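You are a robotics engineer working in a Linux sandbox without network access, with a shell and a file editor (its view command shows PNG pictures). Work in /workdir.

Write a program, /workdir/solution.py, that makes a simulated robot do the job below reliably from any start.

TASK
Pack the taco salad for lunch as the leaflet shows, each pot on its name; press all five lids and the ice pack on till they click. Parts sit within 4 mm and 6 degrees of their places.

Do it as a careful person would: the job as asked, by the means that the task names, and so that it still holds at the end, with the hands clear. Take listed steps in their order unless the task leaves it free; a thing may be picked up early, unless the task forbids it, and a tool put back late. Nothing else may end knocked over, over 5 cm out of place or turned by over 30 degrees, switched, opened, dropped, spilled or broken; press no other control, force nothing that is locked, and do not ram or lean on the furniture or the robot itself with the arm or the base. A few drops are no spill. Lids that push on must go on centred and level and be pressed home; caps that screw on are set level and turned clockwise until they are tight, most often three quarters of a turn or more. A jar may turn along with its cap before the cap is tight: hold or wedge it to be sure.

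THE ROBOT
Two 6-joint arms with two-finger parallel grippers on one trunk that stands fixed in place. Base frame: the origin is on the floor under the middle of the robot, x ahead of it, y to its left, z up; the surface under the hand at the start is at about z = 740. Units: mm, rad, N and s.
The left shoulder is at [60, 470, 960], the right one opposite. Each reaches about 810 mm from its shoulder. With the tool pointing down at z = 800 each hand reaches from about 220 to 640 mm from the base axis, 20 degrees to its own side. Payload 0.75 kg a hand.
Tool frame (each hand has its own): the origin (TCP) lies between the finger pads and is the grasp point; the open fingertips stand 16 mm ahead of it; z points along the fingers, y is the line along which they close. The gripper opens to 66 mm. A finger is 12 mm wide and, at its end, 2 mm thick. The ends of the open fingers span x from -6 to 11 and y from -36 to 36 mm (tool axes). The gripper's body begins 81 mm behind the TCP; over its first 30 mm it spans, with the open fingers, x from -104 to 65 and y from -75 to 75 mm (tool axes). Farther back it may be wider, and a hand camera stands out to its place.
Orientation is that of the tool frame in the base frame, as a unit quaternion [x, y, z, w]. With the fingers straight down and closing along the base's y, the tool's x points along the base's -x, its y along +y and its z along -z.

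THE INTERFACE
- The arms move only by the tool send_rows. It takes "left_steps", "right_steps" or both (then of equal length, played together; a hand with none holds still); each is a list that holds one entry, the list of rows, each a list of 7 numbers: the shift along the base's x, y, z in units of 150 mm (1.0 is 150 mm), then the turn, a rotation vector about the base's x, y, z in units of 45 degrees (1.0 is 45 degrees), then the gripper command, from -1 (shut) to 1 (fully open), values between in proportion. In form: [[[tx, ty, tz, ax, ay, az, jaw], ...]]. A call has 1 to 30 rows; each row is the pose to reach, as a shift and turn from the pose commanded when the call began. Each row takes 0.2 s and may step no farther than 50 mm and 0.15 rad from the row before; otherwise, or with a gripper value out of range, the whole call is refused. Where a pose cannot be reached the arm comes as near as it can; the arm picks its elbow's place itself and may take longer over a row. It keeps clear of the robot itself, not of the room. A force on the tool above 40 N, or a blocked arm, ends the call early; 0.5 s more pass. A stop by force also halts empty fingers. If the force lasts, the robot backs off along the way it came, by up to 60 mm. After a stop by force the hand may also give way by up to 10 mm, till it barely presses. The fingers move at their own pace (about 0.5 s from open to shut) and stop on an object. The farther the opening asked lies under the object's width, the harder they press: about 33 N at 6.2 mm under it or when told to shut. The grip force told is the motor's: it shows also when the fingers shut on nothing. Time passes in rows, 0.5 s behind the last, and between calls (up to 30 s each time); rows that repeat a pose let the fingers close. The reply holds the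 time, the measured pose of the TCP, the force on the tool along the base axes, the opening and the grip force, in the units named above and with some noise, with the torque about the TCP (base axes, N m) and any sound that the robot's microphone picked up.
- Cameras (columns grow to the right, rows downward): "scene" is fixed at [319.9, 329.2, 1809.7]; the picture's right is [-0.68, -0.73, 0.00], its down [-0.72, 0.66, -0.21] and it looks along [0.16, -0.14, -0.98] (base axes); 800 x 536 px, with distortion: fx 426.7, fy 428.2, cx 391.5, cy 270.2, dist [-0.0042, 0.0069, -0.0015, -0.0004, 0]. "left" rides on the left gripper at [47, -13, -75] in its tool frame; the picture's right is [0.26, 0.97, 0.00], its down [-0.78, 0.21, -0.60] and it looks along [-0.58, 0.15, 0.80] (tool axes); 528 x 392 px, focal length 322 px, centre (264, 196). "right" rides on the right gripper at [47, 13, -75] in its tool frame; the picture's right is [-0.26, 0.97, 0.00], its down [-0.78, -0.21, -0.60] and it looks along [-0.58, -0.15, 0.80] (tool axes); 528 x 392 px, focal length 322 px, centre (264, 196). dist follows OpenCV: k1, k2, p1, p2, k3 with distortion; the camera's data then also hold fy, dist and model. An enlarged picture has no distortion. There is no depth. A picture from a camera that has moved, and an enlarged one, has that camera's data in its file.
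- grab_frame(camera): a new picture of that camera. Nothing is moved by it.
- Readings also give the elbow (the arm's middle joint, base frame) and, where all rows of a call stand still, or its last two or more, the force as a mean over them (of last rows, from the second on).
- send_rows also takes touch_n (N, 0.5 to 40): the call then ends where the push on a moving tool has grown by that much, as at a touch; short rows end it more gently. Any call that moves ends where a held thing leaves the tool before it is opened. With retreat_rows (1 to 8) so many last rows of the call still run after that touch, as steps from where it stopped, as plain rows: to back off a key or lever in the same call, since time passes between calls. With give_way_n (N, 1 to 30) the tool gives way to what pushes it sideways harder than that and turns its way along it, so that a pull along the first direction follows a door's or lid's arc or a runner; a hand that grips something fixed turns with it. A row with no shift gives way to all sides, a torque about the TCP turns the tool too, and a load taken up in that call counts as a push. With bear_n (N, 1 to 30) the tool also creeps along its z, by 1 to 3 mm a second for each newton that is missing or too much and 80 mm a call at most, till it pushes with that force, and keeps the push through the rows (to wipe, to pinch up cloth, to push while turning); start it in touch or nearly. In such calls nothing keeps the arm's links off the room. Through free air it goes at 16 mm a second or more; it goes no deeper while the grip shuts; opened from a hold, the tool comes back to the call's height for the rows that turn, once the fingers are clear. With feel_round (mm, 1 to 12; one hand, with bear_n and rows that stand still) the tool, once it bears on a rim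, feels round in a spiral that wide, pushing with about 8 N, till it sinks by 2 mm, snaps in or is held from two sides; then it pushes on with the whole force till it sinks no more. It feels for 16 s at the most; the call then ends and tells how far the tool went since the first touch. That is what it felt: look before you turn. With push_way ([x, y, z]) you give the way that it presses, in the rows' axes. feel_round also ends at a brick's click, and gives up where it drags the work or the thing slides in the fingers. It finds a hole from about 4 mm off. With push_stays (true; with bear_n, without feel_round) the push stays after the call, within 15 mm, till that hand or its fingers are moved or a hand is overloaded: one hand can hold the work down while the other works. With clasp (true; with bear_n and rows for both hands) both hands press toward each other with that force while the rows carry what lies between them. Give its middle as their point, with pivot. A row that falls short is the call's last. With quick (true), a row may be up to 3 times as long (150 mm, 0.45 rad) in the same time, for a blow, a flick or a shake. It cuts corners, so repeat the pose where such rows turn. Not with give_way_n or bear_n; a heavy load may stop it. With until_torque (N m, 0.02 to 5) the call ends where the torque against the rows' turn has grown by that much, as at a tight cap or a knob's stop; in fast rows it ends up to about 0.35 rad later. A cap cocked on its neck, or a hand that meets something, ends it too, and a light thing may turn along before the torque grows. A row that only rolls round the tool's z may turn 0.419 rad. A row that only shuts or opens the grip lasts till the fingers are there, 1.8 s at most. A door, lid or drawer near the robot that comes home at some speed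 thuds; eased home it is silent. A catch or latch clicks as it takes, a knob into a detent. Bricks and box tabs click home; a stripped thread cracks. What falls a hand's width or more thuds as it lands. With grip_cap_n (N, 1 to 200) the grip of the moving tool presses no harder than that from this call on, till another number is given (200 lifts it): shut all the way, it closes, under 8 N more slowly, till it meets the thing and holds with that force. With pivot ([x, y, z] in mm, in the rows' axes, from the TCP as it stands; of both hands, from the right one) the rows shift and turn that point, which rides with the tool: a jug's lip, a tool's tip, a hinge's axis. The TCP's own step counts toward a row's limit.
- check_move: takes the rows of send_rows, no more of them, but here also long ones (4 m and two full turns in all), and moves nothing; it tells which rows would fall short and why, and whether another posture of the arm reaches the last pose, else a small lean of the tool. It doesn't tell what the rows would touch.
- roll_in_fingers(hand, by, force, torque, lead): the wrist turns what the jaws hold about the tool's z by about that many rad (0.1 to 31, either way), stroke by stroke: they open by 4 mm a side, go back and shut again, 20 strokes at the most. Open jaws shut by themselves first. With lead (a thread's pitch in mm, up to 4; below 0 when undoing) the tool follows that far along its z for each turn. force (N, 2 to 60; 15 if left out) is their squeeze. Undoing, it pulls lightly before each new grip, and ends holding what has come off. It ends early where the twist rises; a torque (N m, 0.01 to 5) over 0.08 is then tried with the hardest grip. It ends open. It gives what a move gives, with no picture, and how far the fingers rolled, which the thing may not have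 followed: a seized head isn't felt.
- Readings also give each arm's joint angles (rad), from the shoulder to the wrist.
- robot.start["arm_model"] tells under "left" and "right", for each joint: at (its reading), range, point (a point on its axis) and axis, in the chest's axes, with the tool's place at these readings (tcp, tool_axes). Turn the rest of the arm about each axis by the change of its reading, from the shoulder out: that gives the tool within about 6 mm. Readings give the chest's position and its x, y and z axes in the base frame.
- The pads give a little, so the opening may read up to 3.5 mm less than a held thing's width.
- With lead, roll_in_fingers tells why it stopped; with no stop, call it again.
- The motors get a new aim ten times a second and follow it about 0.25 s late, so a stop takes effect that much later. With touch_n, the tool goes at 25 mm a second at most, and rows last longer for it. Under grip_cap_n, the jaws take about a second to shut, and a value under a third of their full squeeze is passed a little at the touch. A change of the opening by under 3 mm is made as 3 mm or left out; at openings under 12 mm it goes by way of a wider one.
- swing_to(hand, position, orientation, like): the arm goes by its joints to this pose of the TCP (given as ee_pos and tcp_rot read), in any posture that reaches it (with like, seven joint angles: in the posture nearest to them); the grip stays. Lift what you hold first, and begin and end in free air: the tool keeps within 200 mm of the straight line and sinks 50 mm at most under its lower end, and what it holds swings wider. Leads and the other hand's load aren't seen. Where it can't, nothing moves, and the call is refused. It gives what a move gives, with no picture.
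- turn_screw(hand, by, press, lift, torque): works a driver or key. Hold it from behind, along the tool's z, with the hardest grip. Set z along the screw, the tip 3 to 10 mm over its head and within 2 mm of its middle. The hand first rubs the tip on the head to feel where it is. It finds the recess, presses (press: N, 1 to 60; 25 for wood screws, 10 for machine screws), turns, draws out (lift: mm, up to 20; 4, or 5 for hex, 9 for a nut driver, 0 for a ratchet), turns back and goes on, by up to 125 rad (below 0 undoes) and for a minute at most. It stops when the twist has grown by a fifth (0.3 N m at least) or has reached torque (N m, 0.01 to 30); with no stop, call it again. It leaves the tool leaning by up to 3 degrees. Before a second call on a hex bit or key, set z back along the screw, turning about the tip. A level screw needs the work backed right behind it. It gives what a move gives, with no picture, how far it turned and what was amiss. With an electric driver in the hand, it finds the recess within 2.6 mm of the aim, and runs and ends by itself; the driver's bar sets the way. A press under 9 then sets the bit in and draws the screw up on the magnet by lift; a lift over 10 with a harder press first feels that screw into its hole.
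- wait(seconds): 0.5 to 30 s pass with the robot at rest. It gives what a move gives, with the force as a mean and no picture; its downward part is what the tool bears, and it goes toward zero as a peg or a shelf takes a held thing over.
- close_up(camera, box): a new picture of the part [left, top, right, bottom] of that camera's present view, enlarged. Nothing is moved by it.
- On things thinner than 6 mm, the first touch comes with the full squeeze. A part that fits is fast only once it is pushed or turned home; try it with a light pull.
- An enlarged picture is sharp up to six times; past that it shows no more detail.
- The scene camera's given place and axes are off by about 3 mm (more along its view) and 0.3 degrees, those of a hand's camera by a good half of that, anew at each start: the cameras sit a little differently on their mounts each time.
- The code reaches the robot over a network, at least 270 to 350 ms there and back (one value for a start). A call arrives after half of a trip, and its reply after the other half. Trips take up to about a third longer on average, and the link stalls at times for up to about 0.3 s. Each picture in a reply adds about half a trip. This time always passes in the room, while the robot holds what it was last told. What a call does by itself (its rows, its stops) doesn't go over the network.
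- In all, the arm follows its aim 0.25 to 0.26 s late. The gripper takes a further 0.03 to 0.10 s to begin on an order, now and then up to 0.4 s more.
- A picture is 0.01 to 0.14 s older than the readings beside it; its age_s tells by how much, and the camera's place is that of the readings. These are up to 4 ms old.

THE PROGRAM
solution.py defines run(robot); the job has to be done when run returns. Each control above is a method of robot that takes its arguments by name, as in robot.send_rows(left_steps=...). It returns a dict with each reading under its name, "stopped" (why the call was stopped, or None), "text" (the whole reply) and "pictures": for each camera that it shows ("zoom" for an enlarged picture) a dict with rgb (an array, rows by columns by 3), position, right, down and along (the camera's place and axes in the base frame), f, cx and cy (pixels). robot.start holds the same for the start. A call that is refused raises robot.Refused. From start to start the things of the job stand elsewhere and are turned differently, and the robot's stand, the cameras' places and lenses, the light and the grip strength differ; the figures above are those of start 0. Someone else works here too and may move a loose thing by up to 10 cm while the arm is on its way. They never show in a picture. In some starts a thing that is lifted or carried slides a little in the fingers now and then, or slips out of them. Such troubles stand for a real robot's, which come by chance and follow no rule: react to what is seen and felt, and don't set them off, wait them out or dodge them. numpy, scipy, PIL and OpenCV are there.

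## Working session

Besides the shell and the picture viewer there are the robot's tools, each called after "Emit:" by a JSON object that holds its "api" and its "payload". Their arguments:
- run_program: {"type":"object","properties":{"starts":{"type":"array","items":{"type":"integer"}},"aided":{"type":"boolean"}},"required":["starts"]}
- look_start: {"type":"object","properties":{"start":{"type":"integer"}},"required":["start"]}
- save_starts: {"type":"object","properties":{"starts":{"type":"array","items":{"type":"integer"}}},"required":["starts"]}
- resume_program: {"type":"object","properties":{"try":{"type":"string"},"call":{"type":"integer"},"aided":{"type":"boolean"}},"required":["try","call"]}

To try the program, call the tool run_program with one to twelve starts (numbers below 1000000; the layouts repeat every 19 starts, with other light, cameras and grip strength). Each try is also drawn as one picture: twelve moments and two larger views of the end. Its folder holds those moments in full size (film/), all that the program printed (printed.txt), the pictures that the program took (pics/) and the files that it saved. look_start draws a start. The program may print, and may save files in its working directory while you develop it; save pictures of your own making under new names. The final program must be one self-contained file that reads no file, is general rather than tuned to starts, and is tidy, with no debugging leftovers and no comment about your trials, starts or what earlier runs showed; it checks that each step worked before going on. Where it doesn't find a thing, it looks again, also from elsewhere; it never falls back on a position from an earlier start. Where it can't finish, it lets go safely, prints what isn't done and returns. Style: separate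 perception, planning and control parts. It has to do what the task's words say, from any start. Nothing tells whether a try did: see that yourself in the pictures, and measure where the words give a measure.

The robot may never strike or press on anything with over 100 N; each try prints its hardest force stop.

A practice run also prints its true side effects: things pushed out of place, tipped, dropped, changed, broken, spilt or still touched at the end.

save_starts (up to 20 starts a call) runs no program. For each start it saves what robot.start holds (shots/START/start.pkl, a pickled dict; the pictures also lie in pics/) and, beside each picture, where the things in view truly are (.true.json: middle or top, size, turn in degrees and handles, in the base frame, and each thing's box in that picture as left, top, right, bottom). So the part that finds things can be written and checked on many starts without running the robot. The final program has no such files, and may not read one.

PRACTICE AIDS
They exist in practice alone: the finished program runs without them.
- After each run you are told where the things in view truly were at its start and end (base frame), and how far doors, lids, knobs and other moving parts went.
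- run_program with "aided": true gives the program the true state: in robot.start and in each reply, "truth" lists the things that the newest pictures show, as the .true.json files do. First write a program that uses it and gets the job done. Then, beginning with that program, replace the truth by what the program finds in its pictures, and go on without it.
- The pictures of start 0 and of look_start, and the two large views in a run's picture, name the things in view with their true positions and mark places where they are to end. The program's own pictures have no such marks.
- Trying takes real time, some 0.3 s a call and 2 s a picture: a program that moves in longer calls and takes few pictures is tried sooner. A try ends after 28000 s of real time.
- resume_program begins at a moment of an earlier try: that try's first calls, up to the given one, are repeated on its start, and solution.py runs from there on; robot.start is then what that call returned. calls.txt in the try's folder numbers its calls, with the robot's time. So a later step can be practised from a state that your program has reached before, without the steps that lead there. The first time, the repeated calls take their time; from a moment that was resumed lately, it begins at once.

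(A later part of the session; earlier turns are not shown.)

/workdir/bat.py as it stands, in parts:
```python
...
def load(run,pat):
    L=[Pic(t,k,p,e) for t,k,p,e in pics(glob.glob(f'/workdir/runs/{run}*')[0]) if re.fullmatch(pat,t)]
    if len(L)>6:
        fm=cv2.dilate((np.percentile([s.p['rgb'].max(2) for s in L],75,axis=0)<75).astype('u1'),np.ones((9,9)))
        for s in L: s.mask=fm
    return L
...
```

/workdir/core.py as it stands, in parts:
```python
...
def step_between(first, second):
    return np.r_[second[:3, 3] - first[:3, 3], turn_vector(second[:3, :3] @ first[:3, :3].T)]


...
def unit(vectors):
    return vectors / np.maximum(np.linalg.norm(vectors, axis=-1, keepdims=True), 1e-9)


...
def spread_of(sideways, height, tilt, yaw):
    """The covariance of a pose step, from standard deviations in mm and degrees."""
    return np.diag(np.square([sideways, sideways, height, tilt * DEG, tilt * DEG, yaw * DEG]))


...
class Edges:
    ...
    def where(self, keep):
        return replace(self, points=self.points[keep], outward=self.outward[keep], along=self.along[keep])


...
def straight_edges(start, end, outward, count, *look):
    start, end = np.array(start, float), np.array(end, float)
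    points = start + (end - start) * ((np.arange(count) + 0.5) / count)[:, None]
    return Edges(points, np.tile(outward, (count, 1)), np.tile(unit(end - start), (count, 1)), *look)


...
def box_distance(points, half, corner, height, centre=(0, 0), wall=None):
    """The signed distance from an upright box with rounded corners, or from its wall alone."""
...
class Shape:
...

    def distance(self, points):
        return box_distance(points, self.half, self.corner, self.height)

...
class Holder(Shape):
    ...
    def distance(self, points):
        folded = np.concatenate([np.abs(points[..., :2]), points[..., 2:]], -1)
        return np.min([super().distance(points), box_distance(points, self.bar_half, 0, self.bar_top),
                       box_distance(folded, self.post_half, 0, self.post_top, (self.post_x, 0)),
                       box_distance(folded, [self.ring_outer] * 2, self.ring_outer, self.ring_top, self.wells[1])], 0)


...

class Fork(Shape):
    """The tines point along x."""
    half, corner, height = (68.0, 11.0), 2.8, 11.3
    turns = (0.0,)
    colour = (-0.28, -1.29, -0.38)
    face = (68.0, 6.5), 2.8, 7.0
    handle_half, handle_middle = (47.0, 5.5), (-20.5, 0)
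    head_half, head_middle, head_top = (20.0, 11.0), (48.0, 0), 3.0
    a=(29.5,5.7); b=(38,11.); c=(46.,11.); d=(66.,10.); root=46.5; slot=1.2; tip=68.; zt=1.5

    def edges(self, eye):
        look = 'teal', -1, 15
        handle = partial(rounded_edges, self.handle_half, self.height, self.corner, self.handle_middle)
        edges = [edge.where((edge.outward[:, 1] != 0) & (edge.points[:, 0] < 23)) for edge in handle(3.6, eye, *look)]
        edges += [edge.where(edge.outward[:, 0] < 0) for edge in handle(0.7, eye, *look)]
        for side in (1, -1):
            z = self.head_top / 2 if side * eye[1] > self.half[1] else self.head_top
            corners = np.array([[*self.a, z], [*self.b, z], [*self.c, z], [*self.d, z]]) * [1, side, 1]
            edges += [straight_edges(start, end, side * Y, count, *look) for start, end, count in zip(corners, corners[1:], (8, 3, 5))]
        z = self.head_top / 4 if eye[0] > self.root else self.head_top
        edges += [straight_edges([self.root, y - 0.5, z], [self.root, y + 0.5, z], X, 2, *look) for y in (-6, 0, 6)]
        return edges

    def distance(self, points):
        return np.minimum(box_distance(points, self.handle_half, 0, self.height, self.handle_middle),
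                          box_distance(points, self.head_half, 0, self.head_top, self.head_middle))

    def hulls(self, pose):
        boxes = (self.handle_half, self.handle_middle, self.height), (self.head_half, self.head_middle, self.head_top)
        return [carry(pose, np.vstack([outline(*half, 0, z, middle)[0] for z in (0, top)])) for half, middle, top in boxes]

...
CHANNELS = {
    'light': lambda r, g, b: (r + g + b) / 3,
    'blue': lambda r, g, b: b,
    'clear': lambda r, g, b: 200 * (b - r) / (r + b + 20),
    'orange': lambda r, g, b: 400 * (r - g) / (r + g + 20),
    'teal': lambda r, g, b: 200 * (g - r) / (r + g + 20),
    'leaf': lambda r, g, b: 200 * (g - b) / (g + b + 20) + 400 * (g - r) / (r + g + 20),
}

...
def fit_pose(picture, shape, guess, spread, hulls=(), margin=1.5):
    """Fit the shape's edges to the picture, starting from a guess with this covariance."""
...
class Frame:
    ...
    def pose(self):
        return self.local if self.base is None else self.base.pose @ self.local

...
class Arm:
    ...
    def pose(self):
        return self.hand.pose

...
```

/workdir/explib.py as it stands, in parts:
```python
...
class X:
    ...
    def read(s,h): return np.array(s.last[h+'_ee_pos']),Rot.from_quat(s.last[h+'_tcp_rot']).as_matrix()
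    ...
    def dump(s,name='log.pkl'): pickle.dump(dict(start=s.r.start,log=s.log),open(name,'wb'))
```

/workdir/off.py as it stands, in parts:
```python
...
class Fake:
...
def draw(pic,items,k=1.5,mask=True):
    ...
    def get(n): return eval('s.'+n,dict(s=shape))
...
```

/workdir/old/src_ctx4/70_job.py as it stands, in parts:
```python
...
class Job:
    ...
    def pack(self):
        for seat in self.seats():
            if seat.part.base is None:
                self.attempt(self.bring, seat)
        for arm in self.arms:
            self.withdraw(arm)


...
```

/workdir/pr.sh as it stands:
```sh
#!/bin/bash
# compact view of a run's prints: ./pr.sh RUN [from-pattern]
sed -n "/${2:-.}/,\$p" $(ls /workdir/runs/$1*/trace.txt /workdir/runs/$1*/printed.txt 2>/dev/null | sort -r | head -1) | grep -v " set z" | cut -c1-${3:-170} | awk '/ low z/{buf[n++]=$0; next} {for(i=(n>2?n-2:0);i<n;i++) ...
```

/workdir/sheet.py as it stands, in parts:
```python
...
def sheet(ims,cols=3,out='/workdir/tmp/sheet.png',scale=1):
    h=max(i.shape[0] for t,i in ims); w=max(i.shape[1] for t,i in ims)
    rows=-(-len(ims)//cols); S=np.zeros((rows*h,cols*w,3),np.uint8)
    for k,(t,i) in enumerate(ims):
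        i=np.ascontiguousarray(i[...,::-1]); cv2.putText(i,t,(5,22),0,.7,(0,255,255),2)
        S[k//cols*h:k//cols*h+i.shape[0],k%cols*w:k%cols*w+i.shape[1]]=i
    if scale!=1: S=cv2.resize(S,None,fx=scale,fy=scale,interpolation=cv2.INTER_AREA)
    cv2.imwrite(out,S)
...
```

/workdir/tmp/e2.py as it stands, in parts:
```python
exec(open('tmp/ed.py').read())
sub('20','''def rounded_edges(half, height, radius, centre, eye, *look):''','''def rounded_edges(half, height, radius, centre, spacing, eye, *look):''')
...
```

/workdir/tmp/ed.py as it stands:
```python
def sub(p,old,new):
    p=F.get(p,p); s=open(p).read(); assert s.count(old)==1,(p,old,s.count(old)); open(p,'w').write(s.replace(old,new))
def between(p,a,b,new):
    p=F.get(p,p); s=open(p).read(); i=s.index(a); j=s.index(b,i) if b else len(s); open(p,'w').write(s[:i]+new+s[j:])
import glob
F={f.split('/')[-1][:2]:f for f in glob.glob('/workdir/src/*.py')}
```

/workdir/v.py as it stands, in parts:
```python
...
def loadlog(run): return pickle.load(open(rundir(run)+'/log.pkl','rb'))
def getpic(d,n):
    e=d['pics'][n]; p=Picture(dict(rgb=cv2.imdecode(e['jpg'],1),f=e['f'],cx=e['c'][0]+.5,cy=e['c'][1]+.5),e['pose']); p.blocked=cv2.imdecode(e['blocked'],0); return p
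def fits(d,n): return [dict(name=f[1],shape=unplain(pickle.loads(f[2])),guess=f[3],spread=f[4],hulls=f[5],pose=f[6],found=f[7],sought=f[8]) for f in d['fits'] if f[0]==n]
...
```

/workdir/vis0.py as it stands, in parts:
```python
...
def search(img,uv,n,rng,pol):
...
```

```bash
cd /workdir; cat > tmp/e3.py <<'EOF'
exec(open('tmp/ed.py').read())
between('20','class Fork(Shape):',"""    def distance(self, points):
        return np.minimum(box_distance(points, self.handle_half""",'''class Fork(Shape):
    """The tines point along x."""
    half, corner, height = (68.0, 11.0), 2.5, 11.0
    turns = (0.0,)
    colour = (-0.28, -1.29, -0.38)
    face = (68.0, 6.5), 2.5, 7.0
    handle_half, handle_middle = (48.0, 5.5), (-20.0, 0)
    head_half, head_middle, head_top = (20.0, 11.0), (48.0, 0), 2.6
    slots = 45.9                    # where the gaps between the tines begin

    def edges(self, eye):
        look = 'teal', -1, 15
        handle = partial(rounded_edges, self.handle_half, self.height, self.corner, self.handle_middle)
        edges = [edge.where((edge.outward[:, 1] != 0) & (edge.points[:, 0] < 23)) for edge in handle(3.6, eye, *look)]
        edges += [edge.where(edge.outward[:, 0] < 0) for edge in handle(0.7, eye, *look)]
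        for side in (1, -1):
            z = self.head_top / 2 if side * eye[1] > self.half[1] else self.head_top
            corners = np.array([[29.5, 7.2, z], [38, 11, z], [46, 10.85, z], [66, 10.1, z]]) * [1, side, 1]
            edges += [straight_edges(*corners[k:k + 2], side * Y, count, *look) for k, count in enumerate((8, 3, 5))]
        z = self.head_top / 4 if eye[0] > self.slots else self.head_top
        return edges + [straight_edges([self.slots, y - 0.5, z], [self.slots, y + 0.5, z], X, 2, *look) for y in (-6, 0, 6)]

''')
sub('30',"'teal': lambda r, g, b: 200 * (g - r) / (r + g + 20),","'teal': lambda r, g, b: g - r,")
sub('30',"    'leaf': lambda r, g, b: 200 * (g - b) / (g + b + 20) + 400 * (g - r) / (r + g + 20),\n","")
EOF
python3 tmp/e3.py; grep -n "leaf" src/*; for s in 27 37 28; do echo "== $s"; ./pr.sh 019_start$s "inspect tub lid" 150 | grep -v " low z\| push\|TEXT"; done
```

```text
src/60_planning.py:297:    """The seats that follow the holder's, in the leaflet's order. The lids are shared out from left to right."""
== 27
STEP #752 t 1609 inspect tub lid
   #754 see tub None 0/0  -> [421.5 28.1 739.4 y-175 t0.0]
   #754 see tub lid True *192/219 192/219 192/219 [-1.1 -1.1  0.7 -0.4  0.6  0.4] -> [422.7 27.2 822.3 y5 t0.1]
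  #754 MISFIT inspect tub lid side 1.6 height 1.4 turn 0.2
STEP #754 t 1614 press tub lid
   #756 see tub lid True *211/241 211/241 [ 0.8  0.6  0.5  0.1 -0.3 -0.2] -> [421.9 27.9 821.2 y5 t0.1]
   #758 see tub lid True *109/109 [ 0.8 -0.2 -0.1 -0.  -0.   0.2] -> [422.2 27.8 821.2 y5 t0.1]
  #759 r shut -> 0.0
STEP #772 t 1650 inspect tub lid
   #774 see tub None 0/0  -> [421.9 28.1 739.4 y-175 t0.0]
   #774 see tub lid True *195/221 195/221 195/221 [ 0.1 -0.8  1.1 -0.3  0.1  0.1] -> [422.3 27.2 820.7 y5 t0.3]
  #774 MISFIT inspect tub lid side 0.7 height -0.1 turn 0.4
STEP #774 t 1654 carry ice pack
 PLAN ice pack [375.1 -301.9 744.5 y93 t1.3] right cost 2.9 lean 18 pt (0, 0, 15) head 93 stop False cpu 0.0
   #777 see ice pack True *84/84 [ 0.2  1.5  0.2  1.3 -0.2 -0.1] -> [375.2 -301.2 745.3 y93 t1.0]
   #780 see ice pack True *65/65 [ 0.   2.4 -0.6  0.1  0.4 -0.1] -> [375.2 -300.7 745.6 y93 t0.8]
  #786 r shut -> 45.2
   #788 see ice pack(held) True *58/58 [ 0.1  1.2 -0.1 -0.1  0.4 -0.3] -> [375.7 -300.5 769.3 y93 t0.6]
   #793 see ice pack(held) True *55/58 55/58 54/57 [-0.7 -0.2  0.8  0.2 -0.3  0.3] -> [328.5 19.6 854.9 y5 t0.0]
   #793 see tub lid True *86/86 [ 0.2  0.4  0.2  0.4 -0.3  0. ] -> [422.4 27.8 820.2 y5 t0.2]
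   #795 see ice pack(held) True *56/58 55/57 56/58 [-0.4 -0.2  0.3  0.2 -0.   0.1] -> [423.0 27.4 851.4 y5 t0.5]
   #795 see tub lid True *24/24 [ 0.5 -0.2  0.3 -0.  -0.1  0. ] -> [422.5 27.7 820.2 y5 t0.2]
   #802 see ice pack(held) True 52/57 *54/56 54/56 [-1.5 -0.2  0.5  0.6 -0.4  0.2] -> [422.8 28.7 837.8 y5 t1.3]
  #802 MISFIT insert ice pack side 1.2 height 0.9 turn 1.1
STEP #807 t 1725 inspect ice pack
   #809 see tub lid True *94/151 100/130 [ 0.6  6.4  0.6 -0.  -0.1 -0.5] -> [422.5 30.8 820.3 y5 t0.2]
   #809 see ice pack True *84/84 [-0.2 -3.7  1.8  0.1  1.2  0.2] -> [423.0 29.2 838.2 y5 t1.0]
  #809 MISFIT inspect ice pack side 1.1 height 1.1 turn 1.0
STEP #809 t 1729 press ice pack
   #811 see ice pack True *84/84 [-0.9 -1.6  1.   0.2  0.1 -0.4] -> [422.5 29.2 837.5 y5 t0.2]
   #813 see ice pack True *53/53 [-1.4 -1.3  1.7  0.1 -0.1  0.1] -> [422.0 28.6 837.8 y5 t0.3]
  #814 r shut -> 0.0
STEP #830 t 1770 inspect ice pack
   #832 see tub lid True *109/141 109/141 [ 1.6  0.1  0.2 -0.1  0.2 -0.2] -> [423.0 29.1 820.5 y4 t0.2]
   #832 see ice pack True *48/48 [ 1.4  1.5 -0.   0.3  0.2  0.4] -> [424.2 29.9 831.9 y5 t0.2]
  #832 MISFIT inspect ice pack side 1.1 height -5.6 turn 0.5
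The lunch is packed.
END calls 835 sim 1783.2 real 1625 cpu 96 troubles 2
== 37
STEP #722 t 1514 inspect tub lid
   #724 see tub None 0/0  -> [529.9 159.2 740.1 y104 t0.0]
   #724 see tub lid True *213/225 [-1.4  1.1 -0.1  0.2  0.4 -0. ] -> [529.1 159.4 822.8 y104 t0.3]
  #724 MISFIT inspect tub lid side 0.4 height 1.3 turn 0.4
STEP #724 t 1518 press tub lid
   #726 see tub lid True *210/227 210/227 [-0.   0.5  1.2 -0.   0.2 -0. ] -> [529.4 159.8 822.0 y104 t0.1]
   #728 see tub lid True *107/123 113/123 [-0.  -0.3  0.7 -0.2  0.1 -0. ] -> [529.4 159.7 822.1 y104 t0.1]
  #729 l shut -> 0.0
STEP #740 t 1548 inspect tub lid
   #742 see tub None 0/0  -> [529.7 159.6 740.1 y104 t0.0]
   #742 see tub lid True *208/225 208/225 208/225 [ 0.2  0.5  1.  -0.   0.2  0. ] -> [529.6 160.1 821.4 y104 t0.2]
  #742 MISFIT inspect tub lid side 0.3 height -0.3 turn 0.3
STEP #742 t 1551 carry ice pack
 PLAN ice pack [612.7 -255.9 738.3 y177 t0.0] right cost 0.9 lean 18 pt (0, 0, 15) head -3 stop [366.3 71.8 740.0 y90 t0.0] cpu 1.7
   #746 see ice pack True *84/84 [-2.8  0.3  4.1 -0.2  1.6  0. ] -> [611.2 -255.7 741.0 y177 t1.3]
   #749 see ice pack True *64/64 [ 1.  -0.2 -1.3 -0.1 -0.6 -0.1] -> [611.9 -255.8 739.9 y177 t0.9]
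  #754 r shut -> 45.1
   #756 see ice pack(held) True *56/59 56/59 56/59 [ 1.5 -0.6 -1.3  0.1 -1.1  0.2] -> [611.6 -256.1 761.3 y178 t0.2]
   #761 see ice pack(held) True *57/58 [-0.1 -0.2 -0.1  0.   0.  -0.3] -> [366.6 70.6 753.3 y-90 t0.3]
STEP #770 t 1617 carry ice pack
 PLAN ice pack [367.9 72.5 739.0 y-90 t0.0] left cost 0.8 lean 0 pt (0, 0, 15) head -90 stop False cpu 0.0
   #776 see ice pack True *82/84 [-0.9  1.4  2.9 -0.3 -0.2 -0. ] -> [367.2 73.4 741.1 y-90 t0.3]
   #779 see ice pack True *63/65 [-0.1 -0.1 -0.4 -0.3  0.1 -0. ] -> [367.1 73.3 740.8 y-90 t0.5]
  #784 l shut -> 45.1
   #786 see ice pack(held) True *55/56 [ 0.  -1.2 -0.6  0.4  0.4 -0.1] -> [366.7 72.7 762.3 y-90 t0.3]
   #790 see ice pack(held) True *56/56 [ 0.3 -0.3 -0.2  0.3 -0.1  0.2] -> [511.4 234.2 855.9 y-76 t0.4]
   #790 see tub lid True *88/93 [-0.4 -0.3  0.3 -0.2  0.  -0.2] -> [529.5 159.8 820.9 y104 t0.1]
   #792 see ice pack(held) True *56/56 [ 0.2  0.1  0.   0.3 -0.1  0.2] -> [528.5 159.4 848.9 y-76 t0.2]
   #792 see tub lid True *30/30 [-0.  -0.1  0.2 -0.   0.1  0.1] -> [529.5 159.7 820.9 y104 t0.1]
   #800 see ice pack(held) True *56/56 [-0.   0.3  0.4  0.3 -0.1  0.2] -> [529.0 159.9 838.9 y-76 t0.1]
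  #800 MISFIT insert ice pack side 0.5 height 0.9 turn 0.2
STEP #804 t 1685 inspect ice pack
   #806 see tub lid True *93/152 93/152 [ 3.9  2.2  0.6 -0.   0.   0.2] -> [531.4 160.8 820.9 y104 t0.1]
   #806 see ice pack True *84/84 [-3.2  0.1  3.6  0.9 -0.3  0.3] -> [528.5 160.8 840.5 y-76 t0.7]
  #806 MISFIT inspect ice pack side 2.4 height 2.8 turn 0.9
STEP #806 t 1689 press ice pack
   #808 see ice pack True *84/84 [-3.2 -0.   3.2  0.2 -0.1 -0.1] -> [529.0 160.6 838.3 y-76 t0.0]
   #810 see ice pack True *55/61 55/61 [-0.6 -0.6  2.3 -0.1 -0.  -0.2] -> [528.8 160.3 838.6 y-76 t0.1]
  #811 l shut -> 0.0
STEP #822 t 1718 inspect ice pack
   #824 see tub lid True *91/151 90/151 [ 3.4  2.3 -0.3  0.1  0.1  0.2] -> [530.9 161.2 821.2 y104 t0.1]
   #824 see ice pack True *49/49 [-2.5 -0.6  1.6 -0.7 -0.3 -0.5] -> [528.9 160.7 832.5 y-76 t0.4]
  #824 MISFIT inspect ice pack side 1.2 height -5.6 turn 0.4
The lunch is packed.
END calls 826 sim 1728.4 real 1480 cpu 71 troubles 1
== 28
STEP #620 t 1332 inspect tub lid
   #622 see tub None 0/0  -> [351.5 178.2 740.1 y-175 t0.0]
   #622 see tub lid True *282/286 [ 1.1 -1.2  1.7  0.   0.1  0.3] -> [351.1 178.6 823.1 y-175 t0.3]
  #622 MISFIT inspect tub lid side 1.0 height 1.6 turn 0.7
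STEP #622 t 1336 press tub lid
   #627 see tub lid True *211/221 [-0.7 -0.   1.4  0.4  0.3 -0.2] -> [351.1 178.0 822.0 y-175 t0.2]
   #629 see tub lid True *94/112 94/112 [ 0.8 -0.3  0.2  0.1  0.2 -0.1] -> [351.5 177.8 822.1 y-175 t0.2]
  #630 l shut -> 0.0
STEP #644 t 1383 inspect tub lid
   #646 see tub None 0/0  -> [351.8 177.6 740.1 y-175 t0.0]
   #646 see tub lid True *207/223 206/223 206/223 [-0.6  0.3  1.3  0.5  0.1 -0.2] -> [351.0 178.1 821.6 y-175 t0.5]
  #646 MISFIT inspect tub lid side 0.6 height 0.1 turn 0.7
STEP #646 t 1386 carry ice pack
 PLAN ice pack [316.4 -146.8 744.4 y90 t1.8] left cost 3.1 lean 24 pt (0, 0, 15) head -91 stop False cpu 0.0
   #648 see ice pack True *84/84 [-1.1 -0.9 -1.6 -0.7  0.4 -0.1] -> [315.7 -147.4 743.2 y90 t2.2]
   #651 see ice pack True *63/65 [-0.3  1.2  1.3  1.1  0.2  0. ] -> [315.5 -146.1 744.3 y90 t1.5]
  #658 l shut -> 45.1
   #660 see ice pack(held) True *56/56 [ 0.2 -0.3  1.   1.2  0.3  0.2] -> [316.2 -145.1 767.8 y90 t0.8]
   #665 see ice pack(held) True 56/57 *56/57 [-0.4 -0.  -5.2  0.3 -0.6  0.4] -> [241.4 167.9 852.4 y-175 t0.3]
   #665 see tub lid True *99/101 [ 0.8  0.1  0.4  0.1  0.  -0.2] -> [351.7 178.0 820.9 y-175 t0.1]
   #667 see ice pack(held) True *57/58 [-0.   0.1 -0.4  0.5  0.3  0.2] -> [350.4 179.0 848.9 y-175 t0.4]
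   #667 see tub lid True *27/27 [ 0.   0.3  0.   0.1 -0.   0. ] -> [351.7 178.2 820.9 y-175 t0.1]
   #675 see ice pack(held) True *56/57 [ 0.2 -0.  -0.1  0.1 -0.   0.1] -> [352.1 177.2 841.8 y-175 t0.2]
  #675 MISFIT insert ice pack side 1.0 height 3.9 turn 0.3
   #677 see ice pack(held) True *57/58 [-0.4  0.  -0.2  0.1  0.2  0. ] -> [350.6 178.8 852.0 y-175 t0.2]
   #677 see tub lid True *26/26 [-0.8  1.2 -0.1  0.   0.   0.2] -> [351.1 179.3 820.9 y-175 t0.1]
   #685 see ice pack(held) True *56/57 [ 0.3  0.1  0.3  0.   0.4 -0.1] -> [351.2 178.3 841.3 y-175 t0.4]
  #685 MISFIT insert ice pack side 1.0 height 3.5 turn 0.5
STEP #689 t 1471 inspect ice pack
   #691 see tub lid True 94/155 *135/147 [-0.  -0.7  0.6  0.1  0.1  0.4] -> [351.1 178.5 821.0 y-174 t0.1]
   #691 see ice pack True *84/84 [-1.4  2.2  3.1 -0.3  1.3 -0.7] -> [350.5 178.9 842.6 y-175 t1.1]
  #691 MISFIT inspect ice pack side 0.7 height 5.0 turn 1.3
STEP #691 t 1476 press ice pack
   #693 see ice pack True *84/84 [-0.   0.4  4.5  0.   0.1  0.2] -> [351.6 178.5 838.7 y-175 t0.2]
   #695 see ice pack True *63/63 [-1.3  0.4  3.7  0.1 -0.1  0.1] -> [351.2 178.6 839.4 y-175 t0.2]
  #696 l shut -> 0.0
STEP #711 t 1513 inspect ice pack
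   #713 see tub lid True *141/148 [ 0.2  0.5 -0.5  0.   0.1  0. ] -> [351.5 178.8 821.4 y-174 t0.1]
   #713 see ice pack True *42/42 [ 0.7 -0.6  0.7  0.2 -0.  -0. ] -> [351.8 178.5 833.0 y-175 t0.3]
  #713 MISFIT inspect ice pack side 0.3 height -5.4 turn 0.6
The lunch is packed.
END calls 715 sim 1522.7 real 1364 cpu 114 troubles 1
```

```bash
cd /workdir; cat > tmp/vv.py <<'EOF'
"views from several runs: ./r tmp/vv.py 019_27:809 ... "
from v import *
o=dict(a.split('=') for a in sys.argv[1:] if '=' in a); ims=[]; cache={}
for a in sys.argv[1:]:
    if '=' in a: continue
    run,n=a.split(':'); n=int(n); d=cache.get(run) or cache.setdefault(run,loadlog(run))
    p=getpic(d,n); F=fits(d,n); last={f['name']:f for f in sorted(F,key=lambda f:f['found']/max(f['sought'],1))}
    ims.append((a,draw(p,[] if o.get('raw') else [(f['shape'],f[o.get('w','pose')]) for f in last.values()],float(o.get('k',1)),mask=not o.get('raw'))))
sheet(ims,int(o.get('cols',3)))
EOF
./r tmp/vv.py 019_27:809 019_37:806 019_28:691 019_28:685 cols=2 k=1.5
```

```text
(no output)
```

View /workdir/tmp/sheet.png

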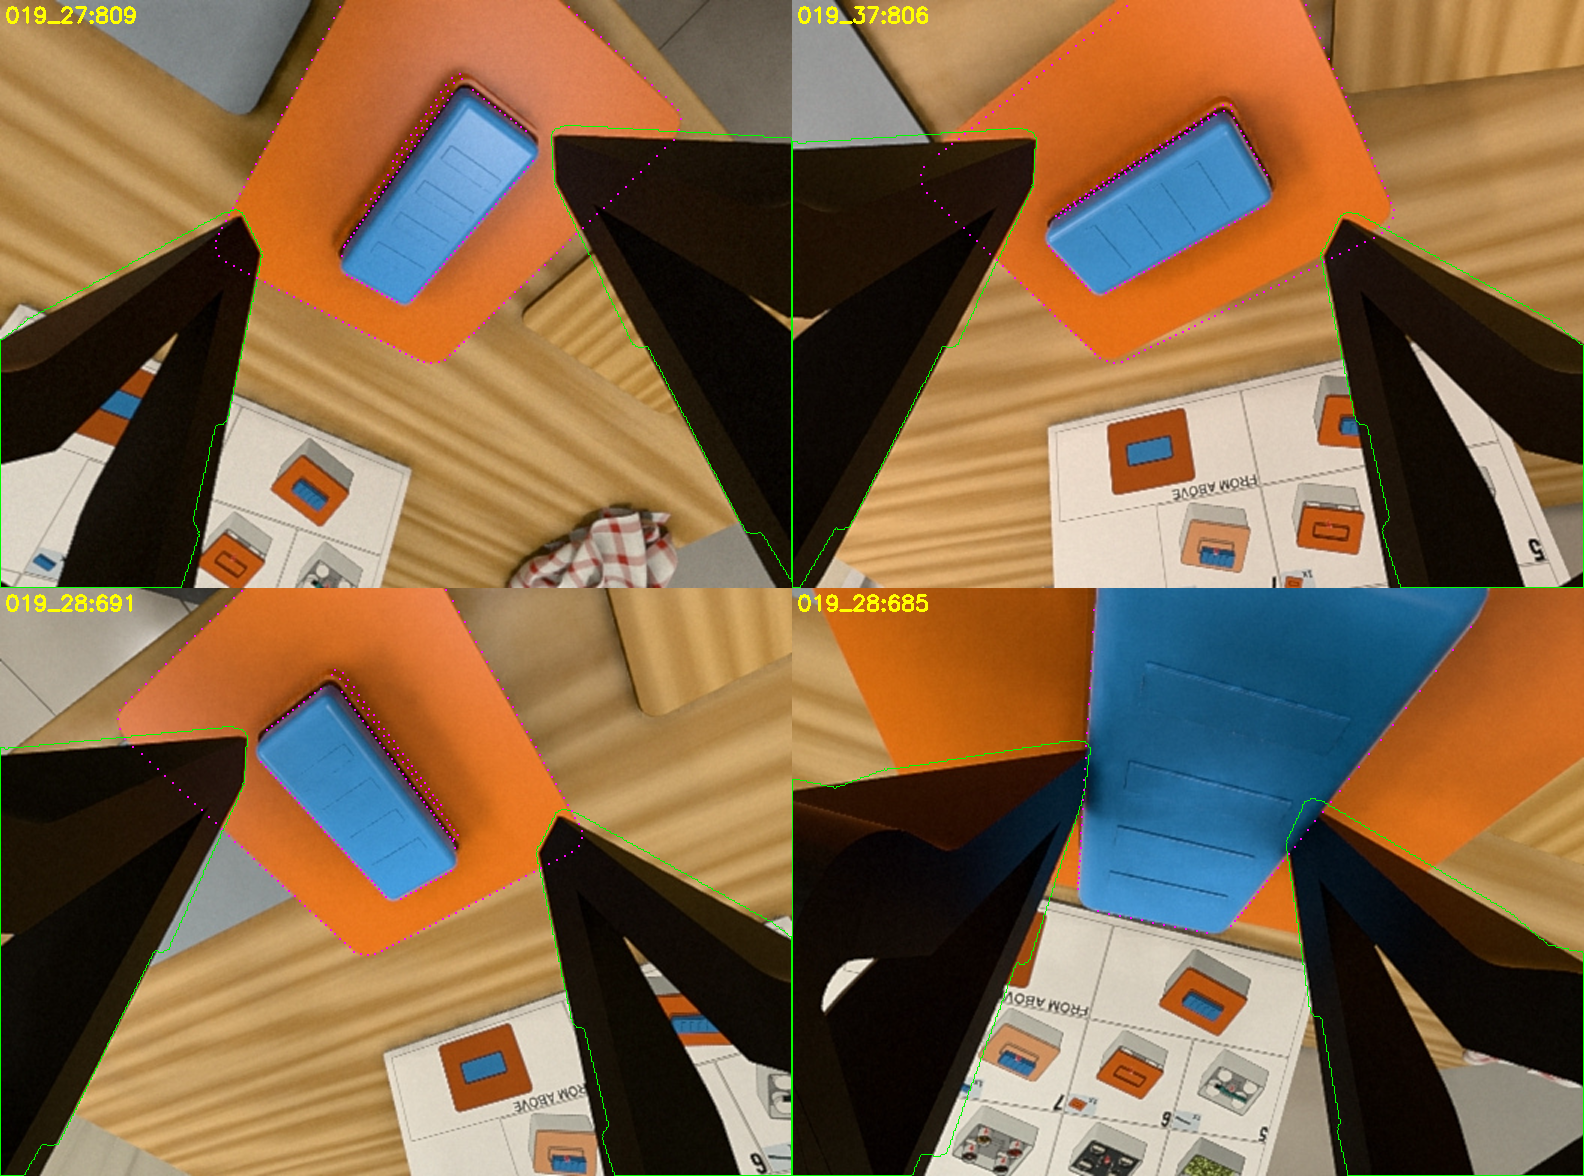

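```bash
cd /workdir; for s in 28 37 27; do echo == $s; sed -n '/press ice pack/,/inspect ice/p' runs/019_start$s/printed.txt | cut -c1-130 | grep -v "set z"; done; cat > tmp/f2.py <<'EOF'
from v import *
R=[20,31,26,23,35,29,27,28,37,22]
name=sys.argv[1]
V=[]
for s in R:
    d=loadlog(f'019_{s}')
    for n in sorted({f[0] for f in d['fits'] if f[1]==name}):
        st=d['pics'][n]['state']
        if not st: continue
        F=[f for f in fits(d,n) if f['name']==name]; f=max(F,key=lambda f:f['found']/max(f['sought'],1)); e=dict(d['pics'][n]); e['pose']=[g[9] for g in d['fits'] if g[0]==n and g[1]==name][0]
        kind='held' if st['load']==name else 'board' if f['guess'][2,3]<760 else 'seat'
        V.append((s,n,kind,e,f))
pickle.dump(V,open(f'tmp/views_{name}.pkl','wb'))
EOF
./r tmp/f2.py "ice pack"
```

```text
== 28
STEP #691 t 1476 press ice pack
   #693 see ice pack True *84/84 [-0.   0.4  4.5  0.   0.1  0.2] -> [351.6 178.5 838.7 y-175 t0.2]
   #695 see ice pack True *63/63 [-1.3  0.4  3.7  0.1 -0.1  0.1] -> [351.2 178.6 839.4 y-175 t0.2]
  #696 l shut -> 0.0
  #698 l low z 882.7 err [ 0.4 -0.5  1.5 -0.1 -0.2 -0.1] F [-0.1  0.1  0.8]
  #699 l low z 882.2 err [ 0.4 -0.8  2.4 -0.3 -0.2 -0.2] F [ 1.4 -1.6  0.1]
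  #700 l push 6 off [-0.9  0.6  6.1  0.2  0.2 -0.4] F [ 0.4 -0.7  1.5]
  #701 l low z 878.8 err [-0.   0.3  1.8 -0.1 -0.   0.1] F [-1.   1.6  0.5]
  #702 l low z 878.6 err [ 0.5 -0.6  2.2 -0.3 -0.2 -0.1] F [-0.1  0.6  1.5]
  #703 l push 6 off [ 0.5 -0.1  4.5 -0.1 -0.2 -0.2] F [ 0.6 -0.4  4.6]
  #704 l push 8 off [ 0.4  0.1  0.5 -0.1 -0.2 -0.2] F [ 2.  -1.7  7.2]
  #705 l push 13 off [ 0.7  0.7 -1.2  0.1  0.  -0.1] F [ 1.8 -1.1  8.4]
  #706 l push 17 off [ 1.3  1.2 -2.7 -0.1 -0.2 -0.2] F [ 3.4 -2.  15.3]
  #707 l push 21 off [ 1.1  1.3 -3.3 -0.1 -0.3 -0.1] F [ 1.9 -1.1 20.6]
   #708 TEXT heard: snap
  #708 l push 25 off [ 0.2  0.2 -6.9  0.1  0.  -0.1] F [ 2.1 -1.9 18.2]
  #709 l push 1 off [-0.  -0.  -7.  -0.   0.1 -0.1] F [-0.1  0.6  7.4]
STEP #711 t 1513 inspect ice pack
== 37
STEP #806 t 1689 press ice pack
   #808 see ice pack True *84/84 [-3.2 -0.   3.2  0.2 -0.1 -0.1] -> [529.0 160.6 838.3 y-76 t0.0]
   #810 see ice pack True *55/61 55/61 [-0.6 -0.6  2.3 -0.1 -0.  -0.2] -> [528.8 160.3 838.6 y-76 t0.1]
  #811 l shut -> 0.0
  #813 l low z 878.3 err [-1.2  0.6 -1.8  0.1  0.3  0. ] F [-1.1  1.2  0.2]
  #814 l low z 878.5 err [-0.6 -0.2  2.3 -0.1  0.1  0. ] F [-1.7  2.  -0.5]
  #815 l push 6 off [-0.3 -0.5  4.  -0.2 -0.1  0. ] F [ 1.8 -1.3  9.9]
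  #816 l push 8 off [-0.1 -0.5 -0.2 -0.1 -0.   0. ] F [ 1.6 -1.5 10.3]
  #817 l push 13 off [-0.6 -0.4 -1.1  0.   0.2 -0.1] F [-2.   0.9 13. ]
  #818 l push 17 off [-1.4 -0.6 -2.  -0.1  0.1 -0.1] F [ 2.6 -1.6 18.2]
   #819 TEXT heard: snap
  #819 l push 21 off [-0.9 -0.4 -5.6  0.1  0.4 -0.1] F [-1.9  0.8 18.6]
  #820 l push 1 off [-0.9 -0.3 -5.5  0.   0.2 -0.1] F [ 1.8 -1.5 10.8]
STEP #822 t 1718 inspect ice pack
== 27
STEP #809 t 1729 press ice pack
   #811 see ice pack True *84/84 [-0.9 -1.6  1.   0.2  0.1 -0.4] -> [422.5 29.2 837.5 y5 t0.2]
   #813 see ice pack True *53/53 [-1.4 -1.3  1.7  0.1 -0.1  0.1] -> [422.0 28.6 837.8 y5 t0.3]
  #814 r shut -> 0.0
  #819 r low z 881.3 err [ 0.5 -0.9  0.6 -0.1 -0.1  0. ] F [-1.9 -3.7 -1.5]
  #820 r low z 878.0 err [ 0.9  0.7  0.2  0.2 -0.  -0.2] F [ 2.5  2.3  0.9]
  #821 r low z 877.7 err [ 0.9  0.8  3.4  0.3 -0.1 -0.2] F [-3.6 -3.7 -1.2]
  #822 r push 6 off [ 1.2  0.8  3.3  0.4 -0.2 -0.2] F [-0.7 -0.8  7.9]
  #823 r push 8 off [ 1.2  0.8 -0.7  0.3 -0.2 -0.2] F [-0.   0.2  9. ]
  #824 r push 13 off [ 1.2  0.4 -1.2  0.3 -0.1 -0.2] F [  1.8   1.9  14. ]
  #825 r push 17 off [ 1.2  0.  -1.6 -0.1 -0.  -0.3] F [-1.7 -2.1 16.7]
  #826 r push 21 off [ 1.5  0.1 -2.2  0.   0.  -0.3] F [  2.1   1.8  19.8]
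   #827 TEXT heard: snap
  #827 r push 25 off [ 1.3 -0.8 -4.5  0.   0.  -0.3] F [  3.9   4.8  20.3]
  #828 r push 1 off [ 1.  -0.1 -4.9  0.   0.  -0.1] F [ 1.4  2.1  8.9]
STEP #830 t 1770 inspect ice pack
```

```bash
cd /workdir; for s in 20 22 23 26 27 28 29 31 35 37; do echo "== $s: $(grep -B1 'push 6 ' runs/019_start$s/printed.txt | python3 -c "
import sys,re
L=[l for l in sys.stdin if l.strip()!='--']; out=[]
for a,b in zip(L,L[1:]):
    if 'push 6' in b:
        v=lambda l:[float(x) for x in re.findall(r'-?\d+\.\d*',l.split('off')[-1].split('err')[-1])]
        out.append(f'{b.split()[1]}{v(b)[2]:.0f}:{v(b)[-1]:.0f}')
print(' '.join(out))")"; done
```

```text
== 20: l5:10 l4:7 l3:11 l3:9 l4:8 l2:7 l2:8 l5:8 r2:8 l-1:6 l1:11 l1:7 l-1:4 l4:12 l5:7 r1:5 r1:10 l3:8 l5:11 r3:8 r4:11 l1:8 l1:8 l1:7 r5:7 l4:10 l5:8 r2:5 r2:8 l5:6 l4:7 l4:8
== 22: l44:0 l4:7 l3:10 l3:11 l-3:1 l2:11 l3:10 r10:1 r4:10 l24:1 l7:9 l6:7 l7:6 l37:1 l9:2 l8:5 l7:8 l7:8 l7:7 l7:8 l7:6 l8:7 l19:2 l7:7 l7:8 l8:6 l7:8 l8:6 l8:7 l7:9 l8:9 l7:8 l8:6 l7:6 l7:6 l7:6 l8:7 l7:6 l7:7 l7:6 l7:9 l7:6 l8:6 l22:2 l7:9 l7:6 l7:8 l7:7 l7:7 l7:7 l7:5 l8:8 l7:6 l7:7 l7:6 l7:7 l7:8 l8:7 l7:6 l8:8 l7:9 l7:6 l7:6 l8:6 l28:8 l27:10 l26:8 l24:8 l16:5 l16:9 l16:8 l16:9 l17:8 l16:10 l17:6 l17:6 l16:9 l16:10 l16:10 l16:9 l16:8 l16:10 l16:9 l16:9 l16:9 l16:10 l16:10 l16:10 l16:10 l16:9 l15:10 l15:9 l15:10 l15:8 l15:9 l15:10 l15:10 l15:10 l16:8 l15:10 l15:10 l15:9 l15:10 l15:10 l15:8 l15:9 l15:9 l15:10 l15:10 l15:8 l15:9 l15:10 l15:10 l15:9 l15:7 l14:9 l15:10 l15:8
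== 23: l4:7 l3:8 l3:8 l4:10 l-2:2 l4:12 r-1:4 r2:9 r4:11 r4:9 r2:11 r4:11 r2:2 r2:12 r5:3 r4:12 r3:8 r4:10 r10:10 r2:11 r-1:6 r2:9 r4:4 r4:11 r4:6 r3:8 r3:12 r3:7
== 26: l4:10 l3:8 l3:6 l3:9 l4:10 l3:9 r3:7 r3:8 r5:7 r2:10 r4:10 r5:2 r3:6 r4:11 r4:4 r1:6 r0:10 r5:7 r2:8 r3:12 r4:9 r5:6 r3:6 r2:12 r2:9
== 27: l9:1 l2:8 l3:7 l2:10 l-0:1 l3:9 l5:1 l3:8 l13:7 l13:9 l11:6 l9:6 l8:5 l4:6 l4:5 l3:6 l2:5 l2:6 l1:5 l0:8 l2:10 l4:9 r6:6 r2:8 r5:6 r4:9 r3:10 r5:7 r5:7 r6:3 r4:7 r4:8 r11:10 r11:8 r11:8 r11:8 r11:8 r11:7 r11:9 r11:9 r4:6 r4:8 r5:7 r4:7 r3:10 r3:8
== 28: l3:8 l3:8 l3:11 l3:11 l-1:2 l8:1 l3:12 l6:2 l2:8 l5:11 l-1:8 l3:12 l5:8 l0:1 l5:2 l2:8 l5:8 r3:6 r4:8 l3:11 r7:2 r3:8 r3:7 l5:11 l7:4 l6:5 l6:2 l4:5
== 29: l3:6 l3:8 l3:9 l3:2 l2:11 l4:3 l3:10 r4:5 r3:8 r5:8 r5:10 r3:8 r3:10 r5:8 r2:11 r5:8 r3:6 r5:9 r2:2 r1:9 r4:7 r5:10 r3:9 r3:10 r3:12
== 31: l3:8 l4:8 l3:8 l3:8 l3:8 r6:9 r6:8 l3:7 l5:7 r3:9 r4:10 r2:5 r2:8 l3:8 l3:8 r5:7 r4:8 r3:9 r3:10 r5:8 r5:8
== 35: l2:10 l3:8 l3:7 l3:10 l2:8 r3:6 r3:10 r5:9 r5:10 r3:11 r5:7 r5:1 r0:11 r3:8 r2:7 r5:11 r2:12 r2:9 r5:6 r3:6 r3:9 r4:11
== 37: l4:8 l3:7 l4:4 l4:8 l3:10 l3:10 l3:6 l2:10 l2:9 l5:8 r-1:4 r8:1 r2:1 r2:8 r2:8 l3:5 l2:9 l5:10 r2:9 l2:10 l5:11 l5:9 r2:8 r2:7 l3:7 l5:10 l2:12 r2:10 r3:6 l4:8 l5:8 r3:11 l4:8 l4:10
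```

```bash
cd /workdir; cat > tmp/f4.py <<'EOF'
from v import *
import core
V=pickle.load(open('tmp/views_ice pack.pkl','rb'))
def pic(e): return getpic(dict(pics={0:e}),0)
for name,ch in dict(ratio=core.CHANNELS['clear'],lin=lambda r,g,b:b-r, half=lambda r,g,b:b-.6*r).items():
    core.CHANNELS['clear']=ch; print(name); rows={}
    for s,n,kind,e,f in V:
        if s==37 and kind=='board': continue
        p=pic(e); b=fit_pose(p,f['shape'],f['guess'],spread_of(4,4,2,2),f['hulls'])
        eye=unit(b.pose[:3,3]-p.pose[:3,3]); d=step_between(f['guess'],b.pose)
        if kind=='seat': kind='rest' if f['guess'][2,3]>835.5 else 'home'
        rows.setdefault(kind,[]).append([b.support,b.pose[2,3] if kind!='held' else d[:3]@eye])
    for k,r in rows.items(): r=np.array(r); print(' ',k,len(r),'support',r[:,0].mean().round(2),r[:,0].min().round(2),'z',r[:,1].mean().round(1),r[:,1].std().round(1))
EOF
./r tmp/f4.py
```

```text
ratio
  board 18 support 1.0 1.0 z 745.0 1.2
  held 40 support 0.99 0.95 z -0.3 1.2
  rest 24 support 0.99 0.9 z 840.9 1.9
  home 8 support 1.0 1.0 z 832.6 1.4
lin
  board 18 support 1.0 1.0 z 745.1 1.3
  held 40 support 0.99 0.94 z -0.2 1.0
  rest 24 support 0.96 0.81 z 839.4 3.8
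  home 8 support 0.98 0.88 z 832.0 1.1
half
  board 18 support 1.0 1.0 z 745.7 1.4
  held 40 support 0.98 0.83 z -0.6 1.1
  rest 24 support 1.0 0.95 z 839.5 2.5
  home 8 support 1.0 1.0 z 832.4 1.1
```

```bash
cd /workdir; grep -h "pot lid(held)" runs/019_start*/printed.txt | wc -l; for s in 19 20 22 23 26 27 28 29 31 33 35 37; do grep -h " see " runs/019_start$s/printed.txt | python3 -c "
import sys,re
for l in sys.stdin:
    m=re.search(r'\*(\d+)/(\d+)',l)
    if ('False' in l) or (m and int(m[1])/int(m[2])<.68): print($s,l.strip()[:140])
"; done
```

```text
162
20 #54 see tub True *54/86 56/85 [ 0.4 -1.2  1.4 -0.  -0.   0. ] -> [453.8 129.8 740.2 y1 t0.0]
20 #98 see tub True *101/153 103/153 [-2.4 -0.4  0.2 -0.  -0.2 -0.1] -> [452.7 129.6 740.2 y1 t0.0]
20 #352 see pot lid(held) False 35/64 35/64 37/62  -> [493.2 -17.7 776.5 y60 t0.7]
20 #396 see holder True *145/222 144/222 [-0.   2.5 -0.3  0.3  0.1  0.2] -> [454.4 132.3 774.6 y-178 t0.2]
20 #548 see pot lid(held) True *38/63 38/63 37/63 [ 0.  -0.3  0.1  0.  -0.1  0. ] -> [401.9 89.9 830.8 y138 t0.3]
20 #645 see tub lid(held) True *40/59 36/54 25/39 [-0.3  0.3 -3.6 -1.1  2.8 -0.2] -> [673.9 -104.8 765.2 y93 t2.3]
20 #650 see tub lid(held) True *40/59 39/58 22/42 [ 0.1  0.9 -2.  -0.8 -0.2 -0.2] -> [468.9 -84.7 760.1 y150 t0.5]
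22 #327 see wooden board False 41/90 41/90  -> [414.7 348.9 740.0 y90 t0.0]
22 #369 see wooden board True *36/59 36/59 [-0.  -0.1 -0.2 -0.  -0.  -0.1] -> [414.8 130.3 740.0 y89 t0.0]
22 #438 see wooden board True *40/59 39/59 [-0.  -0.4 -0.1 -0.  -0.   0. ] -> [415.1 129.3 740.0 y89 t0.0]
22 #475 see wooden board True *35/59 35/59 [-0.   0.  -0.1 -0.  -0.   0.1] -> [415.1 129.3 740.0 y89 t0.0]
22 #523 see wooden board True *39/58 39/58 [-0.  -0.2 -0.1 -0.  -0.   0.1] -> [415.1 129.2 740.0 y89 t0.0]
22 #563 see wooden board True *37/58 37/58 [ 0.1 -0.1 -0.1 -0.  -0.   0. ] -> [415.1 129.3 740.0 y89 t0.0]
23 #366 see holder True *183/271 183/271 [ 0.5  0.5 -2.3  0.2  0.  -0.2] -> [324.0 46.6 773.6 y-87 t0.1]
23 #382 see holder True *87/138 93/138 [-0.8  1.5  0.2  0.2  0.2  0.1] -> [323.7 47.0 773.6 y-87 t0.1]
26 #339 see holder True *187/279 189/279 [ 0.9  0.1 -1.2  0.2 -0.2 -0.4] -> [345.4 -1.9 774.4 y-89 t0.2]
27 #675 see holder False 25/502 70/494  -> [420.9 63.9 773.0 y8 t0.2]
27 #706 see tub lid False 17/157 36/158  -> [622.2 -162.9 740.8 y88 t0.1]
27 #718 see tub lid False 146/367 166/367  -> [622.2 -162.9 740.8 y88 t0.1]
27 #809 see tub lid True *94/151 100/130 [ 0.6  6.4  0.6 -0.  -0.1 -0.5] -> [422.5 30.8 820.3 y5 t0.2]
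28 #80 see tub False 40/79 38/78  -> [537.3 193.9 740.0 y172 t0.0]
28 #90 see mince pot False 41/89 40/89 19/99  -> [302.5 426.6 746.3 y-4 t0.4]
28 #90 see beans pot False 22/93 22/92 21/94  -> [321.2 503.2 746.7 y0 t0.6]
28 #90 see tomato pot False 51/97 50/97 46/97  -> [408.1 500.0 745.3 y0 t0.4]
28 #90 see grey board False 35/70 35/70  -> [415.1 -127.5 740.0 y-0 t0.0]
28 #90 see wooden board False 32/86 39/86  -> [361.1 452.2 739.9 y90 t0.0]
28 #101 see tub True *46/80 40/79 [-0.4  1.  -0.9 -0.1  0.1 -0.1] -> [537.1 193.6 740.0 y172 t0.0]
28 #600 see tub lid(held) True *51/76 48/74 54/76 [ 1.8  0.5 -1.6  0.9 -0.1  0.5] -> [558.8 -152.8 762.4 y100 t0.9]
28 #605 see tub lid(held) True *53/78 51/76 49/76 [-0.   0.6 -0.8 -0.3  0.6  0.2] -> [351.7 178.9 838.5 y-175 t0.2]
28 #616 see tub lid(held) True *49/75 47/73 45/70 [ 0.4  0.6 -0.  -0.1  0.   0.1] -> [350.1 179.6 821.6 y-175 t0.1]
31 #160 see beans pot(held) True *47/76 42/79 41/79 [ 0.1  0.1  0.8 -0.2 -0.2  0. ] -> [433.0 -20.5 776.3 y-98 t0.2]
31 #220 see holder True *94/151 93/151 [ 0.7  0.2 -0.5  0.1  0.2  0.2] -> [468.6 38.3 773.7 y-159 t0.1]
31 #295 see pot lid(held) True *41/63 39/63 39/63 [-0.4  0.4  0.4 -0.3 -0.4 -0. ] -> [426.0 158.7 855.0 y-99 t0.3]
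35 #387 see pot lid(held) True *36/55 35/55 35/57 [-0.4  0.4 -0.5  0.9 -0.8 -0.1] -> [362.7 -12.8 820.6 y77 t0.4]
35 #422 see pot lid(held) True *33/60 36/55 39/56 [ 0.3 -0.   0.3  0.4  0.2  0. ] -> [349.9 -79.6 855.5 y122 t0.2]
35 #493 see fork True *82/122 81/122 90/122 [ 0.  -1.3  2.1 -1.3  0.9 -1.1] -> [317.0 36.7 802.7 y-89 t3.1]
37 #171 see tomato pot False 13/94 13/93 22/95  -> [529.9 440.4 745.8 y1 t0.4]
37 #182 see tomato pot False 15/97 17/97 23/100  -> [529.7 440.4 745.8 y0 t0.4]
37 #247 see cheese pot(held) True *51/78 51/79 54/79 [ 0.1  0.   0.2  0.1 -0.  -0. ] -> [504.4 94.7 777.2 y-90 t0.3]
37 #465 see pot lid(held) True *38/62 38/62 38/61 [-0.3  0.2  0.4 -0.1 -0.4 -0. ] -> [479.4 146.1 854.2 y133 t0.1]
37 #468 see pot lid(held) True *40/61 41/62 40/63 [-0.2  0.1  0.4  0.4 -0.1 -0. ] -> [583.9 114.7 824.8 y133 t0.1]
37 #477 see pot lid(held) True *41/64 41/63 41/63 [-0.   0.   0.1  0.3  0.1 -0. ] -> [584.6 114.8 810.2 y133 t0.2]
37 #633 see fork True *78/124 77/123 93/120 [ 0.8 -0.7 -0.5  0.7  0.3  0.2] -> [531.9 156.1 803.1 y-76 t0.3]
37 #674 see tub lid(held) True *30/53 31/53 27/52 [-0.4  0.1  0.6 -0.   0.3  0.4] -> [657.1 -112.6 763.2 y91 t0.2]
37 #806 see tub lid True *93/152 93/152 [ 3.9  2.2  0.6 -0.   0.   0.2] -> [531.4 160.8 820.9 y104 t0.1]
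37 #824 see tub lid True *91/151 90/151 [ 3.4  2.3 -0.3  0.1  0.1  0.2] -> [530.9 161.2 821.2 y104 t0.1]
```

```bash
cd /workdir; ./r tmp/vv.py 019_20:352 019_35:422 019_37:468 019_20:645 019_28:605 019_28:80 019_23:382 019_31:160 019_37:674 cols=3 k=1.1
```

```text
(no output)
```

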